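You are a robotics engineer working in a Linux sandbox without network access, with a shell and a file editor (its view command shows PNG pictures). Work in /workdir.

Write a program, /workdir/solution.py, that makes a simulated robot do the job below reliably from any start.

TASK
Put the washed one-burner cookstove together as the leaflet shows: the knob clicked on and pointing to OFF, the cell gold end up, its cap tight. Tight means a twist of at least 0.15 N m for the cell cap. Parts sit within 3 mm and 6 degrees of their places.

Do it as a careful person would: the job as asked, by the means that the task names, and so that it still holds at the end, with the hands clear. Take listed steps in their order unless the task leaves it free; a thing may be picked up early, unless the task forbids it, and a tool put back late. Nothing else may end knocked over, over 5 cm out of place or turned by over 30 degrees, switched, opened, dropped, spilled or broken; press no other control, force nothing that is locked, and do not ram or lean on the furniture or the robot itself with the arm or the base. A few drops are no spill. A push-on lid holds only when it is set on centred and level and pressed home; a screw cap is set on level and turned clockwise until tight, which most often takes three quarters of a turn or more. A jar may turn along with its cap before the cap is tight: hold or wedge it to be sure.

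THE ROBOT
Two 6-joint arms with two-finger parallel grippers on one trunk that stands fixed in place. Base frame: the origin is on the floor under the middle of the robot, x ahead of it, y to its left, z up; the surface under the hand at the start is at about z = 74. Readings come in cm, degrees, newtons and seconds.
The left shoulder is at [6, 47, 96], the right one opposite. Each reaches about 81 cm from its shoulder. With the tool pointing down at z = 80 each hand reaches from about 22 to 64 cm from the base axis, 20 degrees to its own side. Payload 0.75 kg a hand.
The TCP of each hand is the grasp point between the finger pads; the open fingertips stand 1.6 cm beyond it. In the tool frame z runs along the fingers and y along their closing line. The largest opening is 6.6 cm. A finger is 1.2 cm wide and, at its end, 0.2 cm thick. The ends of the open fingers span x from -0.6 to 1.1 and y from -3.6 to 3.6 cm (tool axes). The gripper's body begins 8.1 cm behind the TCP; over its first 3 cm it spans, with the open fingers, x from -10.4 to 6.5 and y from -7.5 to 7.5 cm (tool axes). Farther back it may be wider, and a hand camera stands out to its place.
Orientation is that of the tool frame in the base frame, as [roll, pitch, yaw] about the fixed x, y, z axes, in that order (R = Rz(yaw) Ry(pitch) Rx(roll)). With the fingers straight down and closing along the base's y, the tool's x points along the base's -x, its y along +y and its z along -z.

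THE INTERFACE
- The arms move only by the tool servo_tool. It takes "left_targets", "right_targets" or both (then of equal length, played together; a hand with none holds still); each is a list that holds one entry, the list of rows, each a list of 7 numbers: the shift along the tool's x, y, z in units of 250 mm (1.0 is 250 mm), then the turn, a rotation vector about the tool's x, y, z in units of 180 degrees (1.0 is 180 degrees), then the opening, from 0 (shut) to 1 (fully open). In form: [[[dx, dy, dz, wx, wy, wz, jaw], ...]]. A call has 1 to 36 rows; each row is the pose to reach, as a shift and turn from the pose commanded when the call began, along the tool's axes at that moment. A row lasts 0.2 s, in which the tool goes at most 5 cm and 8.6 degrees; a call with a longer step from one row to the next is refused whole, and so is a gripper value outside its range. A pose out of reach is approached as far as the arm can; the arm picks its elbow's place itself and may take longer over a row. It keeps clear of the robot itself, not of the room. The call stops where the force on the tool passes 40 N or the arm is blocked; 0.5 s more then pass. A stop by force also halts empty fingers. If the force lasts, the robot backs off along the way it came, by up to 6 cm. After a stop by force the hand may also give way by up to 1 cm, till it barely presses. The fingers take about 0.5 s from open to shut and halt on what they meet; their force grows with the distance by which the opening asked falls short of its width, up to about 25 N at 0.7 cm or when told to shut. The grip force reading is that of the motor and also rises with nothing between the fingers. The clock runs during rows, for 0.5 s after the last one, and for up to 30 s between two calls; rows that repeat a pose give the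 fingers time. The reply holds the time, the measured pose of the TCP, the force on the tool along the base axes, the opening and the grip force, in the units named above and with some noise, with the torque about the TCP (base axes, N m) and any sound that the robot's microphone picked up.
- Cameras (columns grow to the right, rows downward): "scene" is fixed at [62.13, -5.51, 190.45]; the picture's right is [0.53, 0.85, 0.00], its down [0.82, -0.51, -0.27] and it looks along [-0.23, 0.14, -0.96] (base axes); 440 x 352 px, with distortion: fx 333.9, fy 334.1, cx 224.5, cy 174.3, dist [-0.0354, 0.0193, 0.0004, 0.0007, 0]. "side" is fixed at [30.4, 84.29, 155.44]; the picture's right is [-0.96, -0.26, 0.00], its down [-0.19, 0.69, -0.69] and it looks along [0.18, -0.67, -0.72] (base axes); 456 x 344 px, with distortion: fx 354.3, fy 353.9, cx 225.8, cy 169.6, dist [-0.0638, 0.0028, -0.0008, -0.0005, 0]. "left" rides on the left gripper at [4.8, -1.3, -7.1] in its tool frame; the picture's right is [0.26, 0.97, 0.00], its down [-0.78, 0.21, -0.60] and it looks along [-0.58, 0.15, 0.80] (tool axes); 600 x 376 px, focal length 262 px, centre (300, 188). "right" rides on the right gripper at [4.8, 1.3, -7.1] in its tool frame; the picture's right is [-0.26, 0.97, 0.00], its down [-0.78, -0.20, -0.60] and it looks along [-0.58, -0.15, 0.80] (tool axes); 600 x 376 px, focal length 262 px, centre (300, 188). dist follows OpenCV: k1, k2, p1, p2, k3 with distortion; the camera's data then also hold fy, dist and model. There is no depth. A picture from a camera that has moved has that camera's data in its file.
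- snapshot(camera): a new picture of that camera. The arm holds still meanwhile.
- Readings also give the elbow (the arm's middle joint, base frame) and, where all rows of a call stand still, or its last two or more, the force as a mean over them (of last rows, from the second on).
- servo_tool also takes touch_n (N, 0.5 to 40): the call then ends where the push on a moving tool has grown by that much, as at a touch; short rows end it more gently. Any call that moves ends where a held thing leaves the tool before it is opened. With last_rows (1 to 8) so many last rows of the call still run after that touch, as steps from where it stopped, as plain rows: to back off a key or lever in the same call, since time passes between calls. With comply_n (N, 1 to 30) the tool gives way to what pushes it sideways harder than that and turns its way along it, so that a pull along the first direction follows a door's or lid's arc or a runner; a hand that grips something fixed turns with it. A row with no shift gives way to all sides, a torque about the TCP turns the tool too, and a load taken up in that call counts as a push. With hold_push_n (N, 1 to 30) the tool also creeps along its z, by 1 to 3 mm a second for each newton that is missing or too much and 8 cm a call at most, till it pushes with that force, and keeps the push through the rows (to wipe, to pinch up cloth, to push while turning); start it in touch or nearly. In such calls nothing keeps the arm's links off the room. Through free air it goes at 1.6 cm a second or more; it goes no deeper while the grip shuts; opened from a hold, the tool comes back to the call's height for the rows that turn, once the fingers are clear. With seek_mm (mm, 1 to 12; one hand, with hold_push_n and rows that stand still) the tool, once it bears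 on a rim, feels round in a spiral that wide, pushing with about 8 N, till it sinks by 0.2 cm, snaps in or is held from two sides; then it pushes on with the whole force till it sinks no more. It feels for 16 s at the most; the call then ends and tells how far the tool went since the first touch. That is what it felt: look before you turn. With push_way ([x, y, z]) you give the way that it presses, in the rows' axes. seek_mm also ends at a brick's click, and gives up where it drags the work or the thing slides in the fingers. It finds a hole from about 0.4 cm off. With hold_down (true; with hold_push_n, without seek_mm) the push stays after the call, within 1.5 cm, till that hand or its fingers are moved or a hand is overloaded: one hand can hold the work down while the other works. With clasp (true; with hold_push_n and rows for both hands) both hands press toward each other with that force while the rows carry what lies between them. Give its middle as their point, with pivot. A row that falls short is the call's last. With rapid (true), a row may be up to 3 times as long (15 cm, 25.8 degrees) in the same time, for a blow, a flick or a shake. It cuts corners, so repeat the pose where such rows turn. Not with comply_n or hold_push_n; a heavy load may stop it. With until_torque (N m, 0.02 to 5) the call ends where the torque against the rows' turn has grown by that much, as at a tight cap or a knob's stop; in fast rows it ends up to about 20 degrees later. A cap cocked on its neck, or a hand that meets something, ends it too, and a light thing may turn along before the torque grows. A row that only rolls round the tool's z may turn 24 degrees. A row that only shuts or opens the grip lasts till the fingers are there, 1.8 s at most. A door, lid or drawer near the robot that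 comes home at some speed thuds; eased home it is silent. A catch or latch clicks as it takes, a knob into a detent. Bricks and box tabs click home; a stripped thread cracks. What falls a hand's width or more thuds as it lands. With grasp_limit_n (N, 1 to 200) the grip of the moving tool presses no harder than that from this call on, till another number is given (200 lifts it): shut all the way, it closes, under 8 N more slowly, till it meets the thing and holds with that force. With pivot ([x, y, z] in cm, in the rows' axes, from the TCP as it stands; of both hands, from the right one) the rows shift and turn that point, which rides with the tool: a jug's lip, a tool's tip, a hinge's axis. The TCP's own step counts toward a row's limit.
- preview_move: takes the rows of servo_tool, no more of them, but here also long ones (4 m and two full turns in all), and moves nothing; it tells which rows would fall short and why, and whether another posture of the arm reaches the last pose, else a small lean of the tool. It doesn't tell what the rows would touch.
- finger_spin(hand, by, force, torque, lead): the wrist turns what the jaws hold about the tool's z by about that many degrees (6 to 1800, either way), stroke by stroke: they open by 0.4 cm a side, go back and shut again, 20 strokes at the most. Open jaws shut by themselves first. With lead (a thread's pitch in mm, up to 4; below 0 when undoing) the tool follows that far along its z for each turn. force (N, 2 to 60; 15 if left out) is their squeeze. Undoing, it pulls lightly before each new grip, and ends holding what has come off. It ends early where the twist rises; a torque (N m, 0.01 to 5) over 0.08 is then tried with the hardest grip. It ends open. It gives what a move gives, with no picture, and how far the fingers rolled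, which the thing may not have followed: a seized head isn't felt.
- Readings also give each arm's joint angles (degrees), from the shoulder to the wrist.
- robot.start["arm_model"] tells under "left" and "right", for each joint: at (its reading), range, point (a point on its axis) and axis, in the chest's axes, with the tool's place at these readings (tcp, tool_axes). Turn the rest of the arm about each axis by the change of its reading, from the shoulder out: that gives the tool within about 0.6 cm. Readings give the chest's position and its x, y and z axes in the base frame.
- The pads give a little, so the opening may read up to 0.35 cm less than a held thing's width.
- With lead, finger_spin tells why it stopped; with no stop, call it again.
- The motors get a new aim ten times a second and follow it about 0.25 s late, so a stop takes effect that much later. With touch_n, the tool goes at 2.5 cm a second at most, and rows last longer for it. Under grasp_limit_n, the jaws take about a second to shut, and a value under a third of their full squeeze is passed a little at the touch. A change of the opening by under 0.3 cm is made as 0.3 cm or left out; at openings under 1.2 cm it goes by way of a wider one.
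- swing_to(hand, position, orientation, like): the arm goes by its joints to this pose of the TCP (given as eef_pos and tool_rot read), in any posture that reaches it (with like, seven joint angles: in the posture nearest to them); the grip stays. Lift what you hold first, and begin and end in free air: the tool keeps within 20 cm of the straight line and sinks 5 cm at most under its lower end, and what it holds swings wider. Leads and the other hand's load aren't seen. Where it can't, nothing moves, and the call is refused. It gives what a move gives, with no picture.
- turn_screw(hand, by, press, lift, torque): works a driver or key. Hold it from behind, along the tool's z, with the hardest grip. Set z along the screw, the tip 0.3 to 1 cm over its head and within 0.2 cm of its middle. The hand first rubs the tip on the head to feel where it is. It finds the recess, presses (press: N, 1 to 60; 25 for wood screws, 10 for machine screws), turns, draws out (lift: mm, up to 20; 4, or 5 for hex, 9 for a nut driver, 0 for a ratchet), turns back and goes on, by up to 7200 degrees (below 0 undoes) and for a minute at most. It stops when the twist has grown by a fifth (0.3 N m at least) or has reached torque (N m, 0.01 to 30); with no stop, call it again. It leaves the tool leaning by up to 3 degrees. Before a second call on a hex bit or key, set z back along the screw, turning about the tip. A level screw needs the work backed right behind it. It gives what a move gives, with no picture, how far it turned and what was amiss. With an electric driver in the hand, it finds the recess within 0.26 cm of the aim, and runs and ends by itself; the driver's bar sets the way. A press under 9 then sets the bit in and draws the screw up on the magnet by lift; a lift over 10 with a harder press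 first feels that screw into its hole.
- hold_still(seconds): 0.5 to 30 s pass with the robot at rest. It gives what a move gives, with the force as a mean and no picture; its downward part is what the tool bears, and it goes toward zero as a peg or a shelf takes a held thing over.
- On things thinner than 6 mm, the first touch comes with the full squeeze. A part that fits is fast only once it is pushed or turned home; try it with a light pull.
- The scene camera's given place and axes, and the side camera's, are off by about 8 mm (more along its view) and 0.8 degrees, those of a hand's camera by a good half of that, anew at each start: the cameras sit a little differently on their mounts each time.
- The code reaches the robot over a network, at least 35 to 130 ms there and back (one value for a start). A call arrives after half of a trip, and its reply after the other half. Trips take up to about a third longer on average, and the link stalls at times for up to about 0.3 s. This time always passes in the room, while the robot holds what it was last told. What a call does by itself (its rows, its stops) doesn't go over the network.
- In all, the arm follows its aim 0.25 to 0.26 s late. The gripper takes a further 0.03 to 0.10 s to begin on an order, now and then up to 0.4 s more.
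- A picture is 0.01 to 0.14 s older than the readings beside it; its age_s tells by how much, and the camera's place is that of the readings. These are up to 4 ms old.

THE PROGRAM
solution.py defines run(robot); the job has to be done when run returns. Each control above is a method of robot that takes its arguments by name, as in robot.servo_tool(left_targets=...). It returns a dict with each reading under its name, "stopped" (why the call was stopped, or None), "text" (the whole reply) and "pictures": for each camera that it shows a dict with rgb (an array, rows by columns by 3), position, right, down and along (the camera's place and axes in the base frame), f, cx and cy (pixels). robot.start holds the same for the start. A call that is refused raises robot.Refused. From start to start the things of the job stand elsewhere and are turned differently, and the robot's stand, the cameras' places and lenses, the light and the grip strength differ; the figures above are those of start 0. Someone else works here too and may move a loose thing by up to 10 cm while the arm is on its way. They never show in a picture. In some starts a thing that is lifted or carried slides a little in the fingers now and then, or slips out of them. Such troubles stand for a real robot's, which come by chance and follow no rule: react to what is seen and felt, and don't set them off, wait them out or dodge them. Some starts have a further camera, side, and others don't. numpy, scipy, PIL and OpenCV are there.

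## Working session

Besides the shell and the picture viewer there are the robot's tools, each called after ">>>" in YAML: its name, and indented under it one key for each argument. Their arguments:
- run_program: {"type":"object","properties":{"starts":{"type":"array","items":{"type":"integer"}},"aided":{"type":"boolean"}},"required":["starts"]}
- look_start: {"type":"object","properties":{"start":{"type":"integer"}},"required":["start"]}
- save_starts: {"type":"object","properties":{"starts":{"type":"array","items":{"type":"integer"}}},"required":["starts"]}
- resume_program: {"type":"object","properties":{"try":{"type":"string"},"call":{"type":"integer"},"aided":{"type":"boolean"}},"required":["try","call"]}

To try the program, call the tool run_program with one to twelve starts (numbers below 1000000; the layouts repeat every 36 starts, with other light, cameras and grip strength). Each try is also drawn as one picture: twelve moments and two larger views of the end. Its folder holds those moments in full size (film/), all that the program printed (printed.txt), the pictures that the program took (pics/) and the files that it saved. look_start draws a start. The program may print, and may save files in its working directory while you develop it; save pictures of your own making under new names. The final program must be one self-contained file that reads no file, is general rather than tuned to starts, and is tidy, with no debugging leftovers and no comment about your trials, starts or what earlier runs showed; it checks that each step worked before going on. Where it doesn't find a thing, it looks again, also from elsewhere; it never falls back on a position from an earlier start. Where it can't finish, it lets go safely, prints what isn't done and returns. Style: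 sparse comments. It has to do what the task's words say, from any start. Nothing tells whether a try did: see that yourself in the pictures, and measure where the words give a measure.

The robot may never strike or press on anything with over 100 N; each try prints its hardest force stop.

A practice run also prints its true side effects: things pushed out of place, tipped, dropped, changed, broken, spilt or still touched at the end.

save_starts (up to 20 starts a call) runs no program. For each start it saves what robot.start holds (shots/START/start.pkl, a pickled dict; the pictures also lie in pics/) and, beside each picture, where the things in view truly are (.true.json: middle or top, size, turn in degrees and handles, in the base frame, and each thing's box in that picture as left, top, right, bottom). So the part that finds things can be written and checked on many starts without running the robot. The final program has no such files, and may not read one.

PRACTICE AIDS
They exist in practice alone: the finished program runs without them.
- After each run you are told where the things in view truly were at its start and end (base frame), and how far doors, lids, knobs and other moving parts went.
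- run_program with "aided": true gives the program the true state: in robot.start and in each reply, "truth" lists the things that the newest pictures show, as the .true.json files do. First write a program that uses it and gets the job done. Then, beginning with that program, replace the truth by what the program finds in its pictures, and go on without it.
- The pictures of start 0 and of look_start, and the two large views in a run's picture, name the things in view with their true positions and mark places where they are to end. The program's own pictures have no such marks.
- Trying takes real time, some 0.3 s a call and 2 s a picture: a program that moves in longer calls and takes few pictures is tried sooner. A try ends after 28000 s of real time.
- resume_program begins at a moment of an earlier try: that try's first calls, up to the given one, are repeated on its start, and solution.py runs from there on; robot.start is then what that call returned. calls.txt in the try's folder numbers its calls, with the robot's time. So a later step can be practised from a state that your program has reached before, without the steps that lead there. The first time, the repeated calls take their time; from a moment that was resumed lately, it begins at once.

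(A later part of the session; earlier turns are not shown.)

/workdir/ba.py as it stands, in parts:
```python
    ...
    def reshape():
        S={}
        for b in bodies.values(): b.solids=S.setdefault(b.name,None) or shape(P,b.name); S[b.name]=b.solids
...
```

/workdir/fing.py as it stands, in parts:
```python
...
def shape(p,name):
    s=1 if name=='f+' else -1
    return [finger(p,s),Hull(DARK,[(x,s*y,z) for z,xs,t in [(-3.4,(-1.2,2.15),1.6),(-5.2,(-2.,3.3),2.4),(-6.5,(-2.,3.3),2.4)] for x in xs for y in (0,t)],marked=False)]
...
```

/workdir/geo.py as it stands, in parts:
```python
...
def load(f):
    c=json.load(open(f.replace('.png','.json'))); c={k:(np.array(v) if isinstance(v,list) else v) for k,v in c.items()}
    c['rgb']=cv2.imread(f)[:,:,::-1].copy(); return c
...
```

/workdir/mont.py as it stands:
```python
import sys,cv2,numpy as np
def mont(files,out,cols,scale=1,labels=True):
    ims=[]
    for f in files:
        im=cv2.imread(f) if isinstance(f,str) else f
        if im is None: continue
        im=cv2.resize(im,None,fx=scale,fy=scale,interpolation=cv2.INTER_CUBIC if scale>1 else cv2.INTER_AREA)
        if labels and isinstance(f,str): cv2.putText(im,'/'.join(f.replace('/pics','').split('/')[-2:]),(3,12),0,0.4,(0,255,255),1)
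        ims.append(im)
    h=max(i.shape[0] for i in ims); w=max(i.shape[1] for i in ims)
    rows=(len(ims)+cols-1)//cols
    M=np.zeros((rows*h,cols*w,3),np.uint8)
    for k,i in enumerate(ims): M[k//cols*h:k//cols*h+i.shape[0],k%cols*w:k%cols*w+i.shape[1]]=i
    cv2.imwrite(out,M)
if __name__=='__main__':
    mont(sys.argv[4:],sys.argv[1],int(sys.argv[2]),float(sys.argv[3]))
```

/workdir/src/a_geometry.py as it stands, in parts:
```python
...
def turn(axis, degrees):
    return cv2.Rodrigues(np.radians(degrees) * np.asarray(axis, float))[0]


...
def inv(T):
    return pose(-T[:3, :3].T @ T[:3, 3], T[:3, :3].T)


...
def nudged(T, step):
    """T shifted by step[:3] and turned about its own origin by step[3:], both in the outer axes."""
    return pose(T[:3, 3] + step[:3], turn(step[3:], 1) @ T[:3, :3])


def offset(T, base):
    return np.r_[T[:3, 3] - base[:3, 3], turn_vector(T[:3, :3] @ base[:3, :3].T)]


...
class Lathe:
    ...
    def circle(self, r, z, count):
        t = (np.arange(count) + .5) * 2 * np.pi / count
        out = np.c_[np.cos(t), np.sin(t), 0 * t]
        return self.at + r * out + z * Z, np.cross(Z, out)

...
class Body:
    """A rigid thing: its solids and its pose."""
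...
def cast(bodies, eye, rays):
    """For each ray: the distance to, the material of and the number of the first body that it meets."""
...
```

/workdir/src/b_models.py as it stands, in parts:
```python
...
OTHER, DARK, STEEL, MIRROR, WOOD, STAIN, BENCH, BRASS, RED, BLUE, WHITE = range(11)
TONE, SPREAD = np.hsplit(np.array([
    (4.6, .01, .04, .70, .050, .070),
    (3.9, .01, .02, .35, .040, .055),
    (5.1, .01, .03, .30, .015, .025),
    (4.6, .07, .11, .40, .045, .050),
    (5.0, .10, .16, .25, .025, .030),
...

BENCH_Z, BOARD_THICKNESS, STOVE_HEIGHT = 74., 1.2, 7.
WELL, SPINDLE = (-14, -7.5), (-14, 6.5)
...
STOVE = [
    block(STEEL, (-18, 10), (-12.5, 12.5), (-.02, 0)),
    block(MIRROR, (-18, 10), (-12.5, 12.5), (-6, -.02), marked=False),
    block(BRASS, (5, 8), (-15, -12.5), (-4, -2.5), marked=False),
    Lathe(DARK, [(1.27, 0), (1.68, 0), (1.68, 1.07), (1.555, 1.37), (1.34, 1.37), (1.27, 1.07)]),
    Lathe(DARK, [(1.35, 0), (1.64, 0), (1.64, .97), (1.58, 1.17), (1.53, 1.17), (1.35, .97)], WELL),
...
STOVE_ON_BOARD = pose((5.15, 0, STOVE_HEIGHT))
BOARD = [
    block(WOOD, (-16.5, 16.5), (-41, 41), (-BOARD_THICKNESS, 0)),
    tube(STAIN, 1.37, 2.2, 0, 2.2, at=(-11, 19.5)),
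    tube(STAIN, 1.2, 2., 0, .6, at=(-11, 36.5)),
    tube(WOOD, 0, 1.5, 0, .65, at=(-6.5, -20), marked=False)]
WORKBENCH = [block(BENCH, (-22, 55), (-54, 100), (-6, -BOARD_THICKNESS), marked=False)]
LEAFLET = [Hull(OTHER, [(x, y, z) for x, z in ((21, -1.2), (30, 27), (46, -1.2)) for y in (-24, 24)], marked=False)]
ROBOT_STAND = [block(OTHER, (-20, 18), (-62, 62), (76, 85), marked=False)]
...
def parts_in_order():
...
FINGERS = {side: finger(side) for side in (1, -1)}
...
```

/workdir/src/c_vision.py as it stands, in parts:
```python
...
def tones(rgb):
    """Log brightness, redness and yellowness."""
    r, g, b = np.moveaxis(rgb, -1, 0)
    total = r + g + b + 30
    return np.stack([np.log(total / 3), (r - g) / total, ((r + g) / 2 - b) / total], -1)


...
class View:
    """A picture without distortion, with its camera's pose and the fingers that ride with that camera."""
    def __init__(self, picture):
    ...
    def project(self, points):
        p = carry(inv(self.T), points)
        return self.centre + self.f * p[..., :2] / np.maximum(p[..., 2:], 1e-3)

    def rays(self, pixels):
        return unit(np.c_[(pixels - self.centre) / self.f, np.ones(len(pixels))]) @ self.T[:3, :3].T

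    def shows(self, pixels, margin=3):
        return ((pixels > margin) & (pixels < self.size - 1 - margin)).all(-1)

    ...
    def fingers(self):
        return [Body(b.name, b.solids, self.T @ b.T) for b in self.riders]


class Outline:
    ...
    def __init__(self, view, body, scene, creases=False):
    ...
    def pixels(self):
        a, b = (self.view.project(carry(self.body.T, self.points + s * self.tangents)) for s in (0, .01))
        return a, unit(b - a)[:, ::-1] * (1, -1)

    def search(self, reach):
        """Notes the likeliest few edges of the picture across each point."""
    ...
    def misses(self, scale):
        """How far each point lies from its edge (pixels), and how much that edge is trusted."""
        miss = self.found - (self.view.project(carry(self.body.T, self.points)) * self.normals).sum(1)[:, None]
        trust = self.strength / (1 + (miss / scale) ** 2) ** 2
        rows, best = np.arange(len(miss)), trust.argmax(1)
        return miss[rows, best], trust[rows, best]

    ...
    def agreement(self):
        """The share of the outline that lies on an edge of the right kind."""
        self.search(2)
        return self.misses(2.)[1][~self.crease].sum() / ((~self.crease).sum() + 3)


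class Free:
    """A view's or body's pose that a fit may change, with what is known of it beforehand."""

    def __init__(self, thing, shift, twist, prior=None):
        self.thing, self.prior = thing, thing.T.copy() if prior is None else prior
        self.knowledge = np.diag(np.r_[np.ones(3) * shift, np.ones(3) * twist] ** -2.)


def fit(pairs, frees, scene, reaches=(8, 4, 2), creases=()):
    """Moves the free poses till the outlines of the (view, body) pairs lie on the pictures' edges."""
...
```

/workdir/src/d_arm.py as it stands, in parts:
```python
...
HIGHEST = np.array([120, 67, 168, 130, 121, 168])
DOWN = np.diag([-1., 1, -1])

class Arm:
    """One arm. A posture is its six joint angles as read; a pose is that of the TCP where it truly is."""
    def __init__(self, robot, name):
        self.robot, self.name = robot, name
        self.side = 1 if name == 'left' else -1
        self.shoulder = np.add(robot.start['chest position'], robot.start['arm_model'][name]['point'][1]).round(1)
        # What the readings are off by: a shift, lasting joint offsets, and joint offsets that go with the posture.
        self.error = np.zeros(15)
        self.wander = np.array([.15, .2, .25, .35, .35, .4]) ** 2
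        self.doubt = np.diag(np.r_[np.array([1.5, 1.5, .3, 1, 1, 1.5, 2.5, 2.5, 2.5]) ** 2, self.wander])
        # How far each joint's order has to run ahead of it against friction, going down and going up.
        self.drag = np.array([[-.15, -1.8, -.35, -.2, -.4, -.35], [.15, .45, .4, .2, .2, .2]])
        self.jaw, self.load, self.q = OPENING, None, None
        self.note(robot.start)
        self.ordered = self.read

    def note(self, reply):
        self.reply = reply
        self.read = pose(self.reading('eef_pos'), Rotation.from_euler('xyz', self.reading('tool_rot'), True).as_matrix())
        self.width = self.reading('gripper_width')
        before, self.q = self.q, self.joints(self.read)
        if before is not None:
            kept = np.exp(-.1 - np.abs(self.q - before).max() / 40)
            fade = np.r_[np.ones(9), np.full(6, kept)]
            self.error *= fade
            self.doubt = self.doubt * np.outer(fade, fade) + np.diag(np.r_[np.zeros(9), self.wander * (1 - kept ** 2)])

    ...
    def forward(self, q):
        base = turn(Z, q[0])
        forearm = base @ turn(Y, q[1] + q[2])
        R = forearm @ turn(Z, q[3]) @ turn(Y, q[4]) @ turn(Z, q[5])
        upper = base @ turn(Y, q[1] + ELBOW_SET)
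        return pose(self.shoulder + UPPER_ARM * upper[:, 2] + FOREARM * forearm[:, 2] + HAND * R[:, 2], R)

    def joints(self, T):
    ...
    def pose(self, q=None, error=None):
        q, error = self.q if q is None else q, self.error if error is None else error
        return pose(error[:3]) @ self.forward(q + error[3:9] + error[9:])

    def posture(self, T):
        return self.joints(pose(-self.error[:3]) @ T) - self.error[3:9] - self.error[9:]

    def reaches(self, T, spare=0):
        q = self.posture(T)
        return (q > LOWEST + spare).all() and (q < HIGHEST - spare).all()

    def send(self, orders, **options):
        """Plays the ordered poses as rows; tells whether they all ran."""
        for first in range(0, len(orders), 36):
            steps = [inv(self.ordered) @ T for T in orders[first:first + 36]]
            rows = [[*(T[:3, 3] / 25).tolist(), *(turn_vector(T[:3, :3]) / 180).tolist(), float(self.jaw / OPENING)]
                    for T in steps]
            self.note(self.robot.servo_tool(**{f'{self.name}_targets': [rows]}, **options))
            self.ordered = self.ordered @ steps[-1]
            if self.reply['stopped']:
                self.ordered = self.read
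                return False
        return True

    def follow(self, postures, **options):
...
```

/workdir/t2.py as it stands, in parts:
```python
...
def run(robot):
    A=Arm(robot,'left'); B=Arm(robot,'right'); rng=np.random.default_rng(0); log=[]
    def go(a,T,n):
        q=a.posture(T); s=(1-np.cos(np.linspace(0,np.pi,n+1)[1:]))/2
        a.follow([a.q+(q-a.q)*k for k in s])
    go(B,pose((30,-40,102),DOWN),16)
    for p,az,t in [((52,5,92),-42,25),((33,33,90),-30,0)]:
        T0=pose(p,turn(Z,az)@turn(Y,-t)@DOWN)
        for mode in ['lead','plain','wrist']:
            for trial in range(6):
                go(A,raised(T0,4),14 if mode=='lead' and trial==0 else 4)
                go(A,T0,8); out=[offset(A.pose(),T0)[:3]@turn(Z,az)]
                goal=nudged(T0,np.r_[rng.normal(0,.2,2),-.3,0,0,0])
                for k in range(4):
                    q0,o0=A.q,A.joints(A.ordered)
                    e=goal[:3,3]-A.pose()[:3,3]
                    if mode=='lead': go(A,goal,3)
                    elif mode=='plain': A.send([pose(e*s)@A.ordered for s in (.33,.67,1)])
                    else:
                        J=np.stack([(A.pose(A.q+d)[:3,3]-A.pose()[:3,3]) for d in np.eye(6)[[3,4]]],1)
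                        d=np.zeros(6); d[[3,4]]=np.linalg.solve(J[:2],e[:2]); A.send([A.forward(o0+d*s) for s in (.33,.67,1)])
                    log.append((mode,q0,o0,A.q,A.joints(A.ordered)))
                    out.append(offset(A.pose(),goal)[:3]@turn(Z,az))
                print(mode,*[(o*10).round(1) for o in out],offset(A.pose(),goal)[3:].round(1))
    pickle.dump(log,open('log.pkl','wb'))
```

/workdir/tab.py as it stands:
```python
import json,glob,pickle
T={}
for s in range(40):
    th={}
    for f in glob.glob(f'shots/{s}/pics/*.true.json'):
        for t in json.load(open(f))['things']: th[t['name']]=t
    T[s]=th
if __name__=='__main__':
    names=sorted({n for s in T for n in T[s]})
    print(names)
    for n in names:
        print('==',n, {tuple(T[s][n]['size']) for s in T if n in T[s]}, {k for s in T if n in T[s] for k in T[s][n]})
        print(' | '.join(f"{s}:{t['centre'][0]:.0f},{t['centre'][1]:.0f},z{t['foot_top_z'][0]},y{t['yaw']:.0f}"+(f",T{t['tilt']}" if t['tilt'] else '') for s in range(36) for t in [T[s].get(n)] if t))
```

>>> run_program:
  starts: [3]

```text
start 3: the program crashed; ended at 71 s after 50 calls; force stops 0; side effects: none; picture: runs/012_start3/film.png
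truly, at the start (base frame, cm): drip dish middle [58.2, -28.9, 76.0], turned 137.0 degrees; mixing tube middle [28.7, 23.1, 78.1], turned -107.0 degrees; brass burner ring middle [42.5, 38.7, 76.2], turned 153.0 degrees; burner top middle [27.3, 37.6, 75.1], turned 24.0 degrees; pan support middle [50.5, 24.0, 78.7], turned -90.0 degrees; knob collar middle [38.5, -22.0, 76.3], turned -90.0 degrees; igniter cell middle [48.5, -44.3, 76.5], turned 179.0 degrees; burner knob middle [36.7, -33.3, 76.6], turned 41.0 degrees; cell cap middle [40.2, -44.3, 75.9], turned 96.0 degrees; one-burner stove body middle [46.2, -3.2, 79.9], turned -90.0 degrees; burner parts board middle [45.0, -2.0, 75.7], turned -90.0 degrees
truly, at the end (base frame, cm): drip dish middle [58.2, -28.9, 76.0], turned 137.0 degrees; mixing tube middle [28.7, 23.1, 78.1], turned -107.0 degrees; brass burner ring middle [42.5, 38.7, 76.2], turned 153.0 degrees; burner top middle [27.3, 37.6, 75.1], turned 24.0 degrees; pan support middle [50.5, 24.0, 78.7], turned -90.0 degrees; knob collar middle [38.5, -22.0, 76.3], turned -90.0 degrees; igniter cell middle [48.5, -44.3, 76.5], turned 179.0 degrees; burner knob middle [36.7, -33.3, 76.6], turned 41.0 degrees; cell cap middle [40.2, -44.3, 75.9], turned 96.0 degrees; one-burner stove body middle [46.2, -3.2, 79.9], turned -90.0 degrees; burner parts board middle [45.0, -2.0, 75.7], turned -90.0 degrees; burner leaflet middle [82.1, -0.1, 87.3], turned -88.0 degrees
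lead [ 0.7 -0.7  2.8] [ 0.4 -1.   2.4] [ 0.6 -0.6  1.4] [0.3 0.2 0.2] [ 0.3 -0.9  0.5] [-0.2  0.2 -0.2]
lead [1.  1.7 3.3] [ 0.7 -1.5  1.6] [ 0.5 -1.1  0.7] [ 0.1 -1.  -0.2] [-0.3 -0.8 -0.5] [-0.2  0.3  0. ]
lead [ 1.6 -0.4  2.7] [ 0.9 -0.7 -0.9] [ 0.6  1.3 -0.2] [-1.2 -0.5 -0.8] [ 1.8 -1.4  1.3] [-0.5 -0.3 -0.3]
lead [0.1 1.  2.1] [-0.4  1.  -0.4] [1.7 1.  0.1] [-0.8 -0.3 -1.2] [ 0.3 -0.8 -0.4] [-0.1  0.2 -0.1]
lead [ 0.7 -0.9  3.5] [ 0.6 -0.5  3.2] [ 0.4 -0.7  1.5] [ 0.4 -0.8 -0.4] [ 0.4 -0.8 -0.4] [-0.3  0.2 -0.1]
lead [ 0.2 -0.4  1.3] [ 0.4 -0.7  0.7] [-0.4 -1.   0.8] [-0.   0.3 -0. ] [ 0.1 -0.7 -0.2] [-0.4  0.4  0.2]
plain [1.1 0.6 2.1] [ -1.1   1.6 -10.8] [-2.7  0.3 -8. ] [0.4 0.1 3.8] [0.4 0.2 4. ] [0.4 1.  0.3]
plain [1.5 0.1 2.8] [ 0.5 -0.3 -3.5] [-0.9 -0.5 -5.9] [-3.3 -0.4 -5.1] [-0.7 -0.4  5.1] [ 0.3  0.8 -0.2]
Traceback (most recent call last):
  File "solution.py", line 560, in run
    go(A,raised(T0,4),14 if mode=='lead' and trial==0 else 4)
    ~~^^^^^^^^^^^^^^^^^^^^^^^^^^^^^^^^^^^^^^^^^^^^^^^^^^^^^^^
  File "solution.py", line 554, in go
    a.follow([a.q+(q-a.q)*k for k in s])
    ~~~~~~~~^^^^^^^^^^^^^^^^^^^^^^^^^^^^
  File "solution.py", line 546, in follow
    return self.send(orders, **options)
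           ~~~~~~~~~^^^^^^^^^^^^^^^^^^^
  File "solution.py", line 531, in send
    self.note(self.robot.servo_tool(**{f'{self.name}_targets': [rows]}, **options))
              ~~~~~~~~~~~~~~~~~~~~~^^^^^^^^^^^^^^^^^^^^^^^^^^^^^^^^^^^^^^^^^^^^^^^
Refused: -6.781798174488119 is not a number from -6 to 6
```

```bash
cd /workdir && python3 - <<'E'
s=open('src/d_arm.py').read()
s=s.replace("self.ordered = self.ordered @ steps[-1]","self.ordered = orders[first + len(rows) - 1]")
open('src/d_arm.py','w').write(s)
s=open('t2.py').read()
s=s.replace("['lead','plain','wrist']","['lead','wrist']").replace("if mode=='lead': go","if mode=='lead' or k==0: go")
open('t2.py','w').write(s)
E
cat src/a_geometry.py src/b_models.py src/c_vision.py src/d_arm.py t2.py > solution.py
```

```text
(no output)
```

>>> run_program:
  starts: [7]
  aided: true

```text
start 7: the program ran to its end; ended at 204 s after 145 calls; force stops 0; side effects: none; picture: runs/013_start7/film.png
truly, at the start (base frame, cm): drip dish middle [59.5, -29.6, 76.0], turned -93.0 degrees; mixing tube middle [39.0, 27.5, 78.1], turned -90.0 degrees; brass burner ring middle [33.9, 35.2, 76.2], turned -79.0 degrees; burner top middle [34.3, 51.7, 74.9], turned -64.0 degrees; pan support middle [55.5, 34.0, 78.7], turned -90.0 degrees; knob collar middle [43.5, -12.0, 76.3], turned -90.0 degrees; igniter cell middle [44.7, -36.0, 76.5], turned -9.0 degrees; burner knob middle [43.2, -27.9, 76.6], turned 140.0 degrees; cell cap middle [33.1, -35.5, 75.2], turned -161.0 degrees; one-burner stove body middle [51.2, 6.8, 79.9], turned -90.0 degrees; burner parts board middle [50.0, 8.0, 75.7], turned -90.0 degrees
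truly, at the end (base frame, cm): drip dish middle [59.5, -29.6, 76.0], turned -93.0 degrees; mixing tube middle [39.0, 27.5, 78.1], turned -90.0 degrees; brass burner ring middle [33.9, 35.2, 76.2], turned -79.0 degrees; burner top middle [34.3, 51.7, 74.9], turned -64.0 degrees; pan support middle [55.5, 34.0, 78.7], turned -90.0 degrees; knob collar middle [43.5, -12.0, 76.3], turned -90.0 degrees; igniter cell middle [44.7, -36.0, 76.5], turned -9.0 degrees; burner knob middle [43.2, -27.9, 76.6], turned 140.0 degrees; cell cap middle [33.1, -35.5, 75.2], turned -161.0 degrees; one-burner stove body middle [51.2, 6.8, 79.9], turned -90.0 degrees; burner parts board middle [50.0, 8.0, 75.7], turned -90.0 degrees
5] [-0.4  0.2  0.6] [-1.1  0.1 -3.9] [-0.1  0.2  0. ]
lead [ 0.2 -0.2  2.6] [-0.7 -2.2  0.4] [1.  0.7 1.3] [1.5 0.5 0.2] [-1.4  0.1 -2. ] [0.3 0.4 0.2]
lead [0.2 0.1 1.5] [ 1.5 -0.2  2.5] [ 1.1 -0.   0.4] [ 0.9 -0.9  0.5] [ 0.5  1.2 -0.2] [ 0.1 -0.1 -0.2]
lead [ 0.7 -0.6  2.4] [-0.3 -1.2 -1.8] [ 0.5  0.8 -0.2] [ 0.2 -0.1 -0.2] [ 1.4 -0.2 -0.3] [-0.   0.1 -0. ]
lead [ 0.  -1.2  2.5] [-0.5 -0.2  0. ] [-0.1 -1.2  0.4] [-0.1 -1.1  0.1] [-0.5  1.  -1.2] [-0.   0.  -0.1]
lead [ 1.4 -0.1  0.1] [ 0.6  0.  -3. ] [ 0.3 -0.4 -4.3] [1.2 0.1 2. ] [ 0.3 -0.3 -2.1] [-0.1 -0.1 -0. ]
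wrist [ 0.7 -1.2  1. ] [ 0.3 -0.6 -1.4] [ 0.1 -0.5 -1.1] [-0.7  0.9 -1.6] [ 0.5 -0.9 -1. ] [-0.2 -0.1  0.4]
wrist [ 1.4 -0.5  2.1] [ 0.6 -0.2 -2.4] [-0.3 -0.3 -2.8] [-0.4 -0.4 -2.7] [-0.2 -0.4 -1.8] [-0.3  0.2  0.2]
wrist [ 0.9 -0.5  2.5] [ 1.9 -0.   2.7] [-0.1 -0.9 -3.1] [-0.8 -0.5 -3.2] [-1.3 -0.6 -3.5] [ 0.4  0.4 -0. ]
wrist [0.6 0.1 0.4] [ 0.5  2.2 -1.2] [-0.3  1.4 -2.3] [-1.  -0.4 -2.2] [-0.1 -0.7 -2.2] [-1.   0.6  0. ]
wrist [-0.3 -1.8  1.5] [1.2 0.7 1.6] [-1.5  0.7 -4.5] [-1.1  0.7 -4.3] [ 0.9 -0.2 -2.3] [-0.5  0.2  0. ]
wrist [ 1.2 -2.   1.9] [ 1.3  1.4 -0.6] [ 0.   0.  -1.6] [-0.1 -0.2 -1.6] [-0.1 -0.2 -1.6] [-0.3  0.4 -0.1]
lead [ 0.5 -1.2  1.5] [-1.8 -0.8  1.9] [-1.8 -0.8  0.9] [-0.9 -1.5  1.4] [ 0.  -2.9  1.2] [-0.7  0.   0.2]
lead [ 0.3 -1.2  1. ] [ 2.4 -0.9  2.2] [ 0.5 -1.4  0.7] [ 0.4 -1.9  0.6] [ 0.5 -2.3  0.4] [-0.8  0.1 -0. ]
lead [ 0.3 -0.7  0.7] [ 0.9 -1.6  1.3] [ 1.2 -1.7  1.3] [ 1.4 -2.4  1.2] [ 1.4 -1.1  1.2] [-0.8 -0.4  0.2]
lead [ 1.7 -1.2  1.8] [ 1.2 -1.2  0.9] [ 0.1 -2.1  1.1] [-0.2 -1.6  1.1] [ 0.6 -2.   1.1] [-0.8  0.   0.3]
lead [ 0.6 -0.8  0.2] [ 1.5 -2.1  0.8] [ 0.6 -1.6  0.2] [ 0.9 -1.3  0.5] [ 1.  -2.4  0.5] [-0.8  0.   0.3]
lead [ 1.9 -1.5  1.1] [ 2.1 -0.7  0.3] [ 0.2 -1.  -0.4] [ 1.2 -1.7  0.4] [-1.9 -1.3 -1.4] [-0.3  0.5  0.3]
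wrist [ 1.8 -1.3  1.5] [ 1.7 -0.8  1. ] [ 0.6 -0.8 -0.1] [-0.6  0.4 -0.8] [-0.8  0.3 -1.6] [-0.1 -0.2 -0.1]
wrist [ 1.7 -0.7  1.1] [ 1.3 -1.6  1.3] [-0.6  1.9  0.5] [-1.   0.5  0. ] [-0.8 -0.6 -0.5] [-0.6  0.2 -0. ]
wrist [ 2.2 -0.4  0.7] [-1.2 -2.6 -1.4] [-0.9  0.2 -1.6] [ 0.5  0.5 -1.7] [-0.2 -0.5 -1.9] [-0.2 -0.1 -0.2]
wrist [ 2.  -1.5 -0.2] [ 0.8 -0.5  1. ] [ 0.7 -0.   0.9] [ 0.4 -0.1  0.6] [0.3 0.5 0.6] [-0.3  0.1  0.1]
wrist [ 1.8 -0.3 -0.7] [ 1.  -0.6 -0.6] [ 0.3  0.1 -0.6] [ 0.3  0.1 -0.6] [ 0.2 -0.4 -0.6] [-0.3  0.1  0.1]
wrist [ 1.3 -2.1 -0.4] [ 0.4 -0.4  1.1] [ 0.5 -0.3  1.1] [ 0.5 -0.1  1.1] [0.4 0.9 0.9] [-0.4 -0.  -0.1]
```

```bash
cd /workdir && python3 - <<'E'
s=open('src/c_vision.py').read()
s=s.replace('''    def __init__(self, thing, shift, twist, prior=None):
        self.thing, self.prior = thing, thing.T.copy() if prior is None else prior
        self.knowledge = np.diag(np.r_[np.ones(3) * shift, np.ones(3) * twist] ** -2.)
''','''    def __init__(self, thing, doubt):
        self.thing, self.prior, self.doubt, self.knowledge = thing, thing.T, doubt, np.linalg.inv(doubt)


def give(shift, twist, axes=np.eye(3)):
    """The covariance of a pose that may be off by so much along and about the given axes."""
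    both = np.kron(np.eye(2), axes)
    return both @ np.diag(np.r_[np.ones(3) * shift, np.ones(3) * twist] ** 2) @ both.T
''')
s=s.replace('''        return self.misses(2.)[1][~self.crease].sum() / ((~self.crease).sum() + 3)
''','''        return self.misses(2.)[1][~self.crease]
''').replace('''"""The share of the outline that lies on an edge of the right kind."""''','''"""For each point, how well it lies on an edge of the right kind."""''')
s+='''

def agreement(outlines):
    marks = np.concatenate([outline.agreement() for outline in outlines])
    return marks.sum() / (len(marks) + 5)
'''
open('src/c_vision.py','w').write(s)
E
cat > dv.py <<'E'
import glob,pickle,time,sys
for f in sorted(glob.glob('src/*.py')): exec(compile(open(f).read(),f,'exec'))
from mont import mont
np.set_printoptions(suppress=True,precision=2,linewidth=200)
NAMES={'drip dish':'drip dish','mixing tube':'mixing tube','brass burner ring':'brass ring','burner top':'burner top','pan support':'pan support','knob collar':'collar','igniter cell':'cell','burner knob':'knob','cell cap':'cap','one-burner stove body':'stove','burner parts board':'board','burner leaflet':'leaflet'}
def draw(view,outs,k=2,box=None,gamma=0.7):
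    im=cv2.resize((255*(view.rgb[:,:,::-1].clip(0,255)/255)**gamma).astype(np.uint8),None,fx=k,fy=k,interpolation=cv2.INTER_CUBIC)
    for o in outs:
        if o.view is not view or not len(o.points): continue
        o.search(2); m,t=o.misses(1.5)
        for p,tt,c in zip(o.pixels()[0],t,o.crease):
            cv2.circle(im,tuple(np.round(((p+.5)*k-.5)*16).astype(int).clip(-99999,99999).tolist()),10,((255,200,0) if c else (0,255,0)) if tt>(.15 if c else .3) else (0,0,255),-1,cv2.LINE_AA,4)
    if box: im=im[max(0,int(box[1]*k)):int(box[3]*k),max(0,int(box[0]*k)):int(box[2]*k)]
    return np.ascontiguousarray(im)
E
cat > h2.py <<'E'
from dv import *
from tab import T as TR
# tone statistics from the start pictures, with true places
acc={m:[] for m in range(11)}; per=[]
for s in range(0,40):
    d=pickle.load(open(f'shots/{s}/start.pkl','rb')); tr={NAMES[k]:v for k,v in TR[s].items()}
    B=pose((*tr['board']['centre'][:2],75.2))
    board,stove=Body('board',BOARD,B),Body('stove',STOVE,B@STOVE_ON_BOARD)
    sc=[board,stove,Body('bench',WORKBENCH,B),Body('leaflet',LEAFLET,B)]
    for p in parts_in_order():
        t=tr[p.name]
        if not t['tilt']: p.T=pose((*t['centre'][:2],t['foot_top_z'][0]),turn(Z,t['yaw'])); sc.append(p)
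    class R: start=d
    for side in ('left','right'):
        a=Arm(R,side); v=View(d['pictures'][side]); M=pickle.load(open('mounts.pkl','rb'))[2*s+(side=='right')]
        v.T=a.read@M; v.riders=[Body('f',FINGERS[k],inv(M)@pose((0,k*a.width/2,0))) for k in (1,-1)]
        T0=v.T; outs=fit([(v,board),(v,stove)],[Free(v,give(1,3))],sc,(24,16,8,4,2))
        px=np.mgrid[0:376:2,0:600:2][::-1].reshape(2,-1).T.astype(float)
        _,mat,own=cast(sc+v.fingers(),v.T[:3,3],v.rays(px)); mat=np.where(own>=len(sc),0,mat).reshape(188,300)
        t=tones(v.rgb[::2,::2]); row={}
        for m in range(1,11):
            k=cv2.erode((mat==m).astype(np.uint8),np.ones((3,3)))>0
            if k.sum()>10: acc[m].append(t[k][np.random.randint(k.sum(),size=200)]); row[m]=np.median(t[k],0)
        per.append(row)
        if s<16: print(s,side,round(agreement(outs),2),offset(v.T@inv(M),a.read))
for m in range(1,11):
    if acc[m]:
        a=np.vstack(acc[m]); md=np.array([r[m] for r in per if m in r]); rel=np.array([r[m]-r[WOOD] for r in per if m in r and WOOD in r])
        with np.printoptions(precision=3): print(m,np.median(a,0),(np.percentile(a,95,0)-np.percentile(a,5,0))/3.3,'between',md.std(0),'rel wood',rel.std(0))
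E
time python3 h2.py
```

```text
0 left 0.8 [-0.08 -0.04  0.01  0.46 -0.24  1.14]
0 right 0.64 [ 0.    0.27 -0.07 -0.94 -1.43 -0.5 ]
1 left 0.8 [-0.14 -0.52 -0.16  0.04 -2.17  2.46]
1 right 0.8 [-0.26 -0.18  0.2   1.77  2.04 -0.39]
2 left 0.69 [ 0.   -0.2   0.02 -0.11 -0.67 -0.23]
2 right 0.65 [ 0.29  0.06 -0.07 -1.6  -2.53  3.66]
3 left 0.8 [0.25 0.72 0.12 0.77 3.04 2.11]
3 right 0.74 [-0.23  0.02  0.06  1.1   1.02  1.48]
4 left 0.83 [ 0.02 -0.21 -0.21  1.36 -1.67 -2.07]
4 right 0.59 [-0.02  0.37  0.11 -0.06 -1.55  0.77]
5 left 0.87 [ 0.22  0.2  -0.04  2.49 -1.04 -2.54]
5 right 0.87 [ 0.01  0.27 -0.19 -1.83 -3.53  5.97]
6 left 0.58 [ 0.05  0.01 -0.06  1.08 -0.56 -2.69]
6 right 0.63 [-0.39  0.55  0.07  1.11 -0.39  2.63]
7 left 0.77 [-0.09  0.21  0.09 -1.06  2.25  2.02]
7 right 0.75 [-0.39  0.26 -0.22  0.24 -0.48  0.18]
8 left 0.81 [-0.47 -0.21 -0.01 -2.74  1.79 -0.33]
8 right 0.71 [ 0.19 -0.16 -0.14 -2.1  -0.52  3.6 ]
9 left 0.79 [-0.24  0.01  0.21 -2.01  1.93  0.23]
9 right 0.77 [ 0.02  0.04 -0.72  0.38  0.75  4.32]
10 left 0.72 [-0.36 -0.73 -0.3   0.31 -2.15 -0.87]
10 right 0.82 [ 0.12  0.27 -0.07 -2.51 -3.95 -4.23]
11 left 0.72 [-0.27  0.38  0.15 -1.06  3.4   3.51]
11 right 0.57 [-0.19 -0.53  0.3   0.33  0.5   1.47]
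12 left 0.83 [ 0.07  0.17 -0.13  0.8  -0.31  0.85]
12 right 0.79 [-0.12  0.36  0.09  0.65 -1.15 -0.3 ]
13 left 0.6 [ 0.31  0.43  0.01  3.75 -1.61  1.48]
13 right 0.81 [-0.22  0.07 -0.04  0.74 -0.4  -0.28]
14 left 0.69 [-0.22 -0.35 -0.15 -0.08 -0.84 -2.05]
14 right 0.82 [-0.33  0.04  0.16  2.3   1.74 -1.61]
15 left 0.55 [ 0.18 -0.36 -0.18  1.29 -2.72 -0.68]
15 right 0.57 [-0.42  0.42  0.5   0.67  0.96 -1.75]
1 [4.064 0.018 0.036] [0.382 0.018 0.025] between [0.192 0.012 0.017] rel wood [0.163 0.006 0.009]
2 [5.016 0.025 0.056] [0.178 0.012 0.017] between [0.138 0.011 0.015] rel wood [0.123 0.005 0.008]
3 [4.71  0.084 0.138] [0.215 0.03  0.039] between [0.161 0.016 0.019] rel wood [0.093 0.01  0.014]
4 [4.92  0.089 0.142] [0.213 0.014 0.016] between [0.133 0.013 0.013] rel wood [0. 0. 0.]
5 [4.438 0.134 0.185] [0.385 0.025 0.031] between [0.31  0.019 0.019] rel wood [0.306 0.013 0.015]
6 [ 4.756 -0.015  0.053] [0.265 0.018 0.017] between [0.147 0.011 0.015] rel wood [0.067 0.004 0.004]
7 [4.653 0.112 0.268] [0.296 0.04  0.061] between [0.13  0.018 0.03 ] rel wood [0.134 0.013 0.029]
8 [4.6   0.391 0.224] [0.189 0.047 0.03 ] between [0.131 0.04  0.025] rel wood [0.104 0.035 0.022]
9 [ 4.422 -0.052 -0.181] [0.219 0.043 0.074] between [0.197 0.036 0.058] rel wood [0.199 0.034 0.054]
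real	0m12.614s
user	0m20.699s
sys	0m0.385s
```

```bash
cd /workdir && python3 - <<'E'
import re
s=open('src/b_models.py').read()
a=s.index('    (4.6, .01, .04'); b=s.index('BENCH_Z,')
s=s[:a]+'''    (4.6, .02, .05, .70, .050, .070),
    (4.0, .02, .04, .38, .035, .045),
    (5.0, .025, .055, .25, .015, .022),
    (4.7, .08, .13, .35, .040, .050),
    (4.9, .09, .145, .25, .020, .025),
    (4.45, .135, .185, .35, .025, .030),
    (4.75, -.015, .055, .28, .012, .018),
    (4.7, .11, .29, .35, .035, .055),
    (4.6, .40, .23, .30, .080, .050),
    (4.4, -.06, -.20, .40, .050, .090),
    (5.45, .01, .03, .15, .015, .025)]), 2)

'''+s[b:]
open('src/b_models.py','w').write(s)
s=open('src/d_arm.py').read()
a=s.index('        # What the readings are off by'); b=s.index('        # How far each joint')
s=s[:a]+'''        # What the readings are off by: a shift, a turn of the tool, lasting joint offsets and passing ones.
        self.error = np.zeros(18)
        self.doubt = np.diag(np.r_[1.5, 1.5, .6, 2.5, 2.5, 2.5, 1, 1, 1.5, 2, 2, 2, WANDER] ** 2)
'''+s[b:]
s=s.replace("DOWN = np.diag","WANDER = np.array([.15, .2, .25, .35, .35, .4])\nDOWN = np.diag")
s=s.replace("np.r_[np.ones(9), np.full(6, kept)]","np.r_[np.ones(12), np.full(6, kept)]").replace("np.r_[np.zeros(9), self.wander * (1 - kept ** 2)]","np.r_[np.zeros(12), WANDER ** 2 * (1 - kept ** 2)]")
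s=s.replace('''        return pose(error[:3]) @ self.forward(q + error[3:9] + error[9:])
''','''        return pose(error[:3]) @ self.forward(q + error[6:12] + error[12:]) @ pose(R=turn(error[3:6], 1))
''').replace('''        return self.joints(pose(-self.error[:3]) @ T) - self.error[3:9] - self.error[9:]
''','''        error = self.error
        return self.joints(pose(-error[:3]) @ T @ pose(R=turn(error[3:6], -1))) - error[6:12] - error[12:]
''')
s=s.replace('''    def reaches(self''','''    def camera_slopes(self):
        here = self.pose() @ self.mount
        return np.stack([offset(self.pose(error=self.error + .01 * e) @ self.mount, here) / .01 for e in np.eye(18)], 1)

    def camera_doubt(self):
        J = self.camera_slopes()
        return J @ self.doubt @ J.T + give(.02, .06)

    def learn(self, camera):
        """Takes in where a fit has found this arm's camera to be."""
        gain = self.doubt @ self.camera_slopes().T @ camera.knowledge
        self.doubt = self.doubt - gain @ (self.camera_doubt() - camera.doubt) @ gain.T
        for _ in range(2):
            self.error = self.error + gain @ offset(camera.thing.T, self.pose() @ self.mount)

    def fingers(self, T):
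        return [Body('finger', FINGERS[side], T @ pose(Y * side * self.width / 2)) for side in FINGERS]

    def find_mount(self):
        """How the camera sits on the hand, from where it sees the fingers."""
        view, fingers = View(self.robot.start['pictures'][self.name]), self.fingers(pose())
        view.T = pose((4.8, -1.27 * self.side, -7.1), (inv(self.read) @ view.T)[:3, :3])
        fit([(view, f) for f in fingers], [Free(view, give(.3, .4))], fingers, (32, 24, 12, 6, 3, 2, 2))
        return view.T

    def view(self, picture=None):
        view = View(picture or self.robot.snapshot(camera=self.name)['pictures'][self.name])
        view.T, view.riders = self.pose() @ self.mount, self.fingers(inv(self.mount))
        return view

    def reaches(self''')
s=s.replace("        self.ordered = self.read\n\n    def note","        self.ordered, self.mount = self.read, self.find_mount()\n\n    def note")
s+='''
    def sweep(self, *postures, pace=1.):
        """Goes by the joints through these postures, easing in and out."""
        knots = np.array([self.q, *postures])
        fine = np.vstack([np.linspace(a, b, 8, endpoint=False) for a, b in zip(knots, knots[1:])] + [knots[-1]])
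        poses = [self.forward(q) for q in fine]
        steps = np.array([offset(b, a) for a, b in zip(poses, poses[1:])])
        rows = np.r_[0, np.cumsum(np.max([np.linalg.norm(steps[:, :3], axis=1) / 3.6, np.linalg.norm(steps[:, 3:], axis=1) / 6.5,
                                          np.abs(np.diff(fine, axis=0)).max(1) / 10], axis=0))] / pace
        speed = np.convolve(np.ones(int(rows[-1]) + 1), np.ones(3))
        at = np.cumsum(speed) / speed.sum() * rows[-1]
        return self.follow(np.stack([np.interp(at, rows, column) for column in fine.T], 1))
'''
open('src/d_arm.py','w').write(s)
E
cat > src/e_scene.py <<'E'


# ---------------------------------------------------------------- finding things

CELL = .5
GRID = np.stack(np.meshgrid(np.arange(10, 90, CELL), np.arange(-70, 78, CELL), indexing='ij'), -1)
KERNEL = np.stack(np.meshgrid(*[np.arange(-50, 50.1, CELL)] * 2, indexing='ij'), -1)


class Survey:
    """A view's likeness to each material, and how far it sees before something known is in the way."""

    def __init__(self, view, bodies):
        self.view = view
        pixels = np.stack(np.meshgrid(*(np.arange(0, n, 2.) for n in view.size)), -1)
        depth, material, owner = (a.reshape(pixels.shape[:2]) for a in cast(
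            view.fingers() + bodies, view.T[:3, 3], view.rays(pixels.reshape(-1, 2))))
        blind = (owner >= 0) & (owner < len(view.riders)) | (material == OTHER) & bool(bodies)
        self.depth = np.where(cv2.dilate(blind.astype(np.uint8), np.ones((3, 3))), 0, depth)
        tone, plain = tones(view.rgb), np.isin(material, (WOOD, BENCH, STEEL))
        if plain.sum() > 500:
            tone -= np.median(tone[::2, ::2][plain] - TONE[material[plain]], axis=0)
        odds = {m: (1 + (((tone - TONE[m]) / SPREAD[m]) ** 2).sum(-1) / 10) ** -8 / SPREAD[m].prod()
                for m in (DARK, STEEL, WOOD, STAIN, BENCH, BRASS, RED, BLUE)}
        total = sum(odds.values())
        self.likeness = {m: (chance / total).astype(np.float32) for m, chance in odds.items()}

    def sample(self, points, material):
        pixels, away = self.view.project(points), np.linalg.norm(points - self.view.T[:3, 3], axis=-1)
        column, row = np.moveaxis(np.clip(pixels + .5, 0, self.view.size - 1).astype(int), -1, 0)
        weight = self.view.shows(pixels) * (self.depth[row // 2, column // 2] > away - .3) * 30 / np.maximum(away, 20)
        return self.likeness[material][row, column] * weight, weight


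def shares(surveys, material, heights, *masks):
    """For each mask laid on each place of the grid, the share of it that looks like the material."""
    points = np.dstack([GRID, np.broadcast_to(heights, GRID.shape[:2])])
    like, seen = np.sum([s.sample(points, material) for s in surveys], axis=0)
    return [cv2.filter2D(like, -1, mask / mask.sum(), borderType=cv2.BORDER_CONSTANT)
            / (cv2.filter2D(seen, -1, mask / mask.sum(), borderType=cv2.BORDER_CONSTANT) + .08) for mask in masks]


def peaks(score, count, least):
    score = score.copy()
    for _ in range(count):
        at = np.unravel_index(score.argmax(), score.shape)
        if score[at] < least:
            return
        yield at
        score[np.linalg.norm(GRID - GRID[at], axis=-1) < 3] = 0


class Scene:
    """Where everything is thought to be."""

    def __init__(self):
        self.board, self.stove = Body('board', BOARD), Body('stove', STOVE)
        self.bench, self.leaflet = Body('bench', WORKBENCH), Body('leaflet', LEAFLET)
        self.stand = Body('stand', ROBOT_STAND, pose())
        self.parts = parts_in_order()

    def bodies(self, *without):
        return [b for b in (self.board, self.stove, self.bench, self.leaflet, self.stand, *self.parts)
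                if b.T is not None and b not in without]

    def set_board(self, T):
        self.board.T = self.bench.T = self.leaflet.T = T
        self.stove.T = T @ STOVE_ON_BOARD

    def find_board(self, views):
        surveys, top, best = [Survey(view, []) for view in views], BENCH_Z + BOARD_THICKNESS, (0, None)
        for yaw in range(-20, 21, 4):
            x, y = np.moveaxis(KERNEL @ turn(Z, yaw)[:2, :2], -1, 0)
            outside = np.maximum(abs(x) - 16.5, abs(y) - 41)
            stove = np.maximum(abs(x - 1) - 14, abs(y) - 12.5)
            inner, outer = shares(surveys, WOOD, top, (abs(outside + 3) < 3) & (stove > 4), abs(outside - 2) < 2)
            steel, beside = shares(surveys, STEEL, top + STOVE_HEIGHT, stove < 0, abs(stove - 1.5) < 1.5)
            score = inner - outer + (steel - beside) / 2
            for at in peaks(score, 1, max(best[0], .5)):
                best = score[at], pose((*GRID[at], top), turn(Z, yaw))
        self.score = best[0]
        if best[0]:
            self.set_board(best[1])
            for reaches in ((5,), (3, 2)):
                fit([(view, self.board) for view in views if not view.riders],
                    [Free(self.board, give((1, 1, .001), (.001, .001, 3)))], self.bodies(), reaches)
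                self.set_board(self.board.T)
        return best[0] > 0

    def take_bearings(self, arm, view):
        """The first fit of a hand's camera, which may be far off what its arm reads."""
        start, trials = view.T, []
        for step in (np.zeros(3), *4 * np.eye(3), *-4 * np.eye(3)):
            view.T = start
            camera = Free(view, arm.camera_doubt())
            view.T = nudged(arm.pose(), np.r_[0, 0, 0, step]) @ arm.mount
            outlines = fit([(view, self.board), (view, self.stove)], [camera], self.bodies(), (24, 16, 8, 4, 2))
            trials.append((agreement(outlines), view.T, camera))
        quality, view.T, camera = max(trials, key=lambda trial: trial[0])
        self.trials = [t[0] for t in trials]
        if quality > .45:
            arm.learn(camera)
        return quality > .45
E
cat > h3.py <<'E'
from dv import *
from tab import T as TR
MM=pickle.load(open('mounts.pkl','rb'))
for s in range(0,40):
    d=pickle.load(open(f'shots/{s}/start.pkl','rb')); tr={NAMES[k]:v for k,v in TR[s].items()}
    B=pose((*tr['board']['centre'][:2],75.2))
    class R: start=d
    sc=Scene(); t=time.time(); sc.find_board([View(d['pictures']['scene'])]); out=[s,round(sc.score,2),offset(sc.board.T,B)[[0,1,5]],round(time.time()-t,1)]
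    for side in ('left','right'):
        a=Arm(R,side); ok=sc.take_bearings(a,a.view(d['pictures'][side]))
        out+=[abs(offset(a.mount,MM[2*s+(side=='right')])).max().round(2),np.sort(sc.trials)[[0,-1]],offset(B@inv(sc.board.T)@a.pose(),a.read).round(1)]
    print(*out)
E
time python3 h3.py
```

```text
0 0.75 [-0.47  1.43  0.14] 0.5 0.83 [0.26 0.78] [ 0.1 -0.1 -0.9  0.3  0.2  1. ] 0.51 [0.66 0.66] [-0.   0.3 -0.3 -1.1 -1.2 -1. ]
1 0.84 [-0.99  1.88  0.77] 0.5 0.76 [0.28 0.82] [-0.1 -0.4 -0.9  0.5 -2.3  2.6] 0.23 [0.17 0.78] [-0.2 -0.2  0.1  1.7  2.1 -0.6]
2 0.84 [-0.47 -0.16 -0.15] 0.5 0.71 [0.67 0.68] [ 0.2  0.1 -0.5 -0.5 -0.8  0.5] 0.58 [0.67 0.68] [ 0.2 -0.  -0.2 -1.8 -3.1  3.6]
3 0.85 [-0.77 -0.62  0.25] 0.5 0.28 [0.34 0.79] [0.3 1.  0.2 0.5 3.1 2.2] 0.45 [0.72 0.73] [-0.5  0.1  0.3  0.9  0.6  1. ]
4 0.83 [-3.01  0.89 -0.27] 0.6 0.75 [0.29 0.77] [-0.3 -0.8  0.6  1.5 -2.2 -2.6] 0.5 [0.15 0.63] [-0.3  0.9  0.5  0.4 -1.8  0.5]
5 0.64 [ 0.38  0.37 -0.04] 0.5 0.42 [0.83 0.84] [ 0.1  0.3 -0.1  2.9 -1.  -2.8] 0.32 [0.78 0.78] [ 0.3  0.4 -0.1 -1.8 -3.8  6.3]Traceback (most recent call last):
  File "/workdir/h3.py", line 8, in <module>
    sc=Scene(); t=time.time(); sc.find_board([View(d['pictures']['scene'])]); out=[s,round(sc.score,2),offset(sc.board.T,B)[[0,1,5]],round(time.time()-t,1)]
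                                                                                                       ~~~~~~^^^^^^^^^^^^^^
  File "src/a_geometry.py", line 63, in offset
    return np.r_[T[:3, 3] - base[:3, 3], turn_vector(T[:3, :3] @ base[:3, :3].T)]
                 ~^^^^^^^
TypeError: 'NoneType' object is not subscriptable

real	0m11.975s
user	0m11.449s
sys	0m0.165s
```

```bash
cd /workdir && cat > h4.py <<'E'
from dv import *
MM=pickle.load(open('mounts.pkl','rb')); ims=[]
for s in range(0,4):
    d=pickle.load(open(f'shots/{s}/start.pkl','rb'))
    class R: start=d
    for side in ('left','right'):
        a=Arm(R,side); M=MM[2*s+(side=='right')]
        v=View(d['pictures'][side]); N=pose((4.8, -1.27 * a.side, -7.1), (inv(a.read) @ v.T)[:3, :3])
        F=a.fingers(pose()); v.T=N; f=Free(v,give(.3,.4)); v.T=a.mount; outs=fit([(v,x) for x in F],[f],F,(2,))
        print(offset(a.mount,N),offset(M,N),np.sqrt(np.diag(f.doubt)),[len(o.points) for o in outs])
        ims.append(draw(v,outs,1.4))
mont(ims[:4],'v/a.png',2)
E
python3 h4.py
```

```text
[0. 0. 0. 0. 0. 0.] [-0.19 -0.02  0.83  0.14  0.39  0.19] [0.3 0.3 0.3 0.4 0.4 0.4] [0, 0]
[0. 0. 0. 0. 0. 0.] [0.02 0.08 0.19 0.15 0.2  0.51] [0.3 0.3 0.3 0.4 0.4 0.4] [0, 0]
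[0. 0. 0. 0. 0. 0.] [-0.    0.06  0.76 -0.45 -0.14 -0.15] [0.3 0.3 0.3 0.4 0.4 0.4] [0, 0]
[0. 0. 0. 0. 0. 0.] [-0.12 -0.03  0.13  0.09  0.06  0.23] [0.3 0.3 0.3 0.4 0.4 0.4] [0, 0]
[0. 0. 0. 0. 0. 0.] [-0.14  0.31  0.55  0.39 -0.16 -0.71] [0.3 0.3 0.3 0.4 0.4 0.4] [0, 0]
[0. 0. 0. 0. 0. 0.] [ 0.17 -0.02  0.18  0.25 -0.58  0.03] [0.3 0.3 0.3 0.4 0.4 0.4] [0, 0]
[0. 0. 0. 0. 0. 0.] [-0.04  0.28 -0.12  0.26  0.08 -0.07] [0.3 0.3 0.3 0.4 0.4 0.4] [0, 0]
[0. 0. 0. 0. 0. 0.] [ 0.33  0.18 -0.23  0.21 -0.39  0.45] [0.3 0.3 0.3 0.4 0.4 0.4] [0, 0]
```

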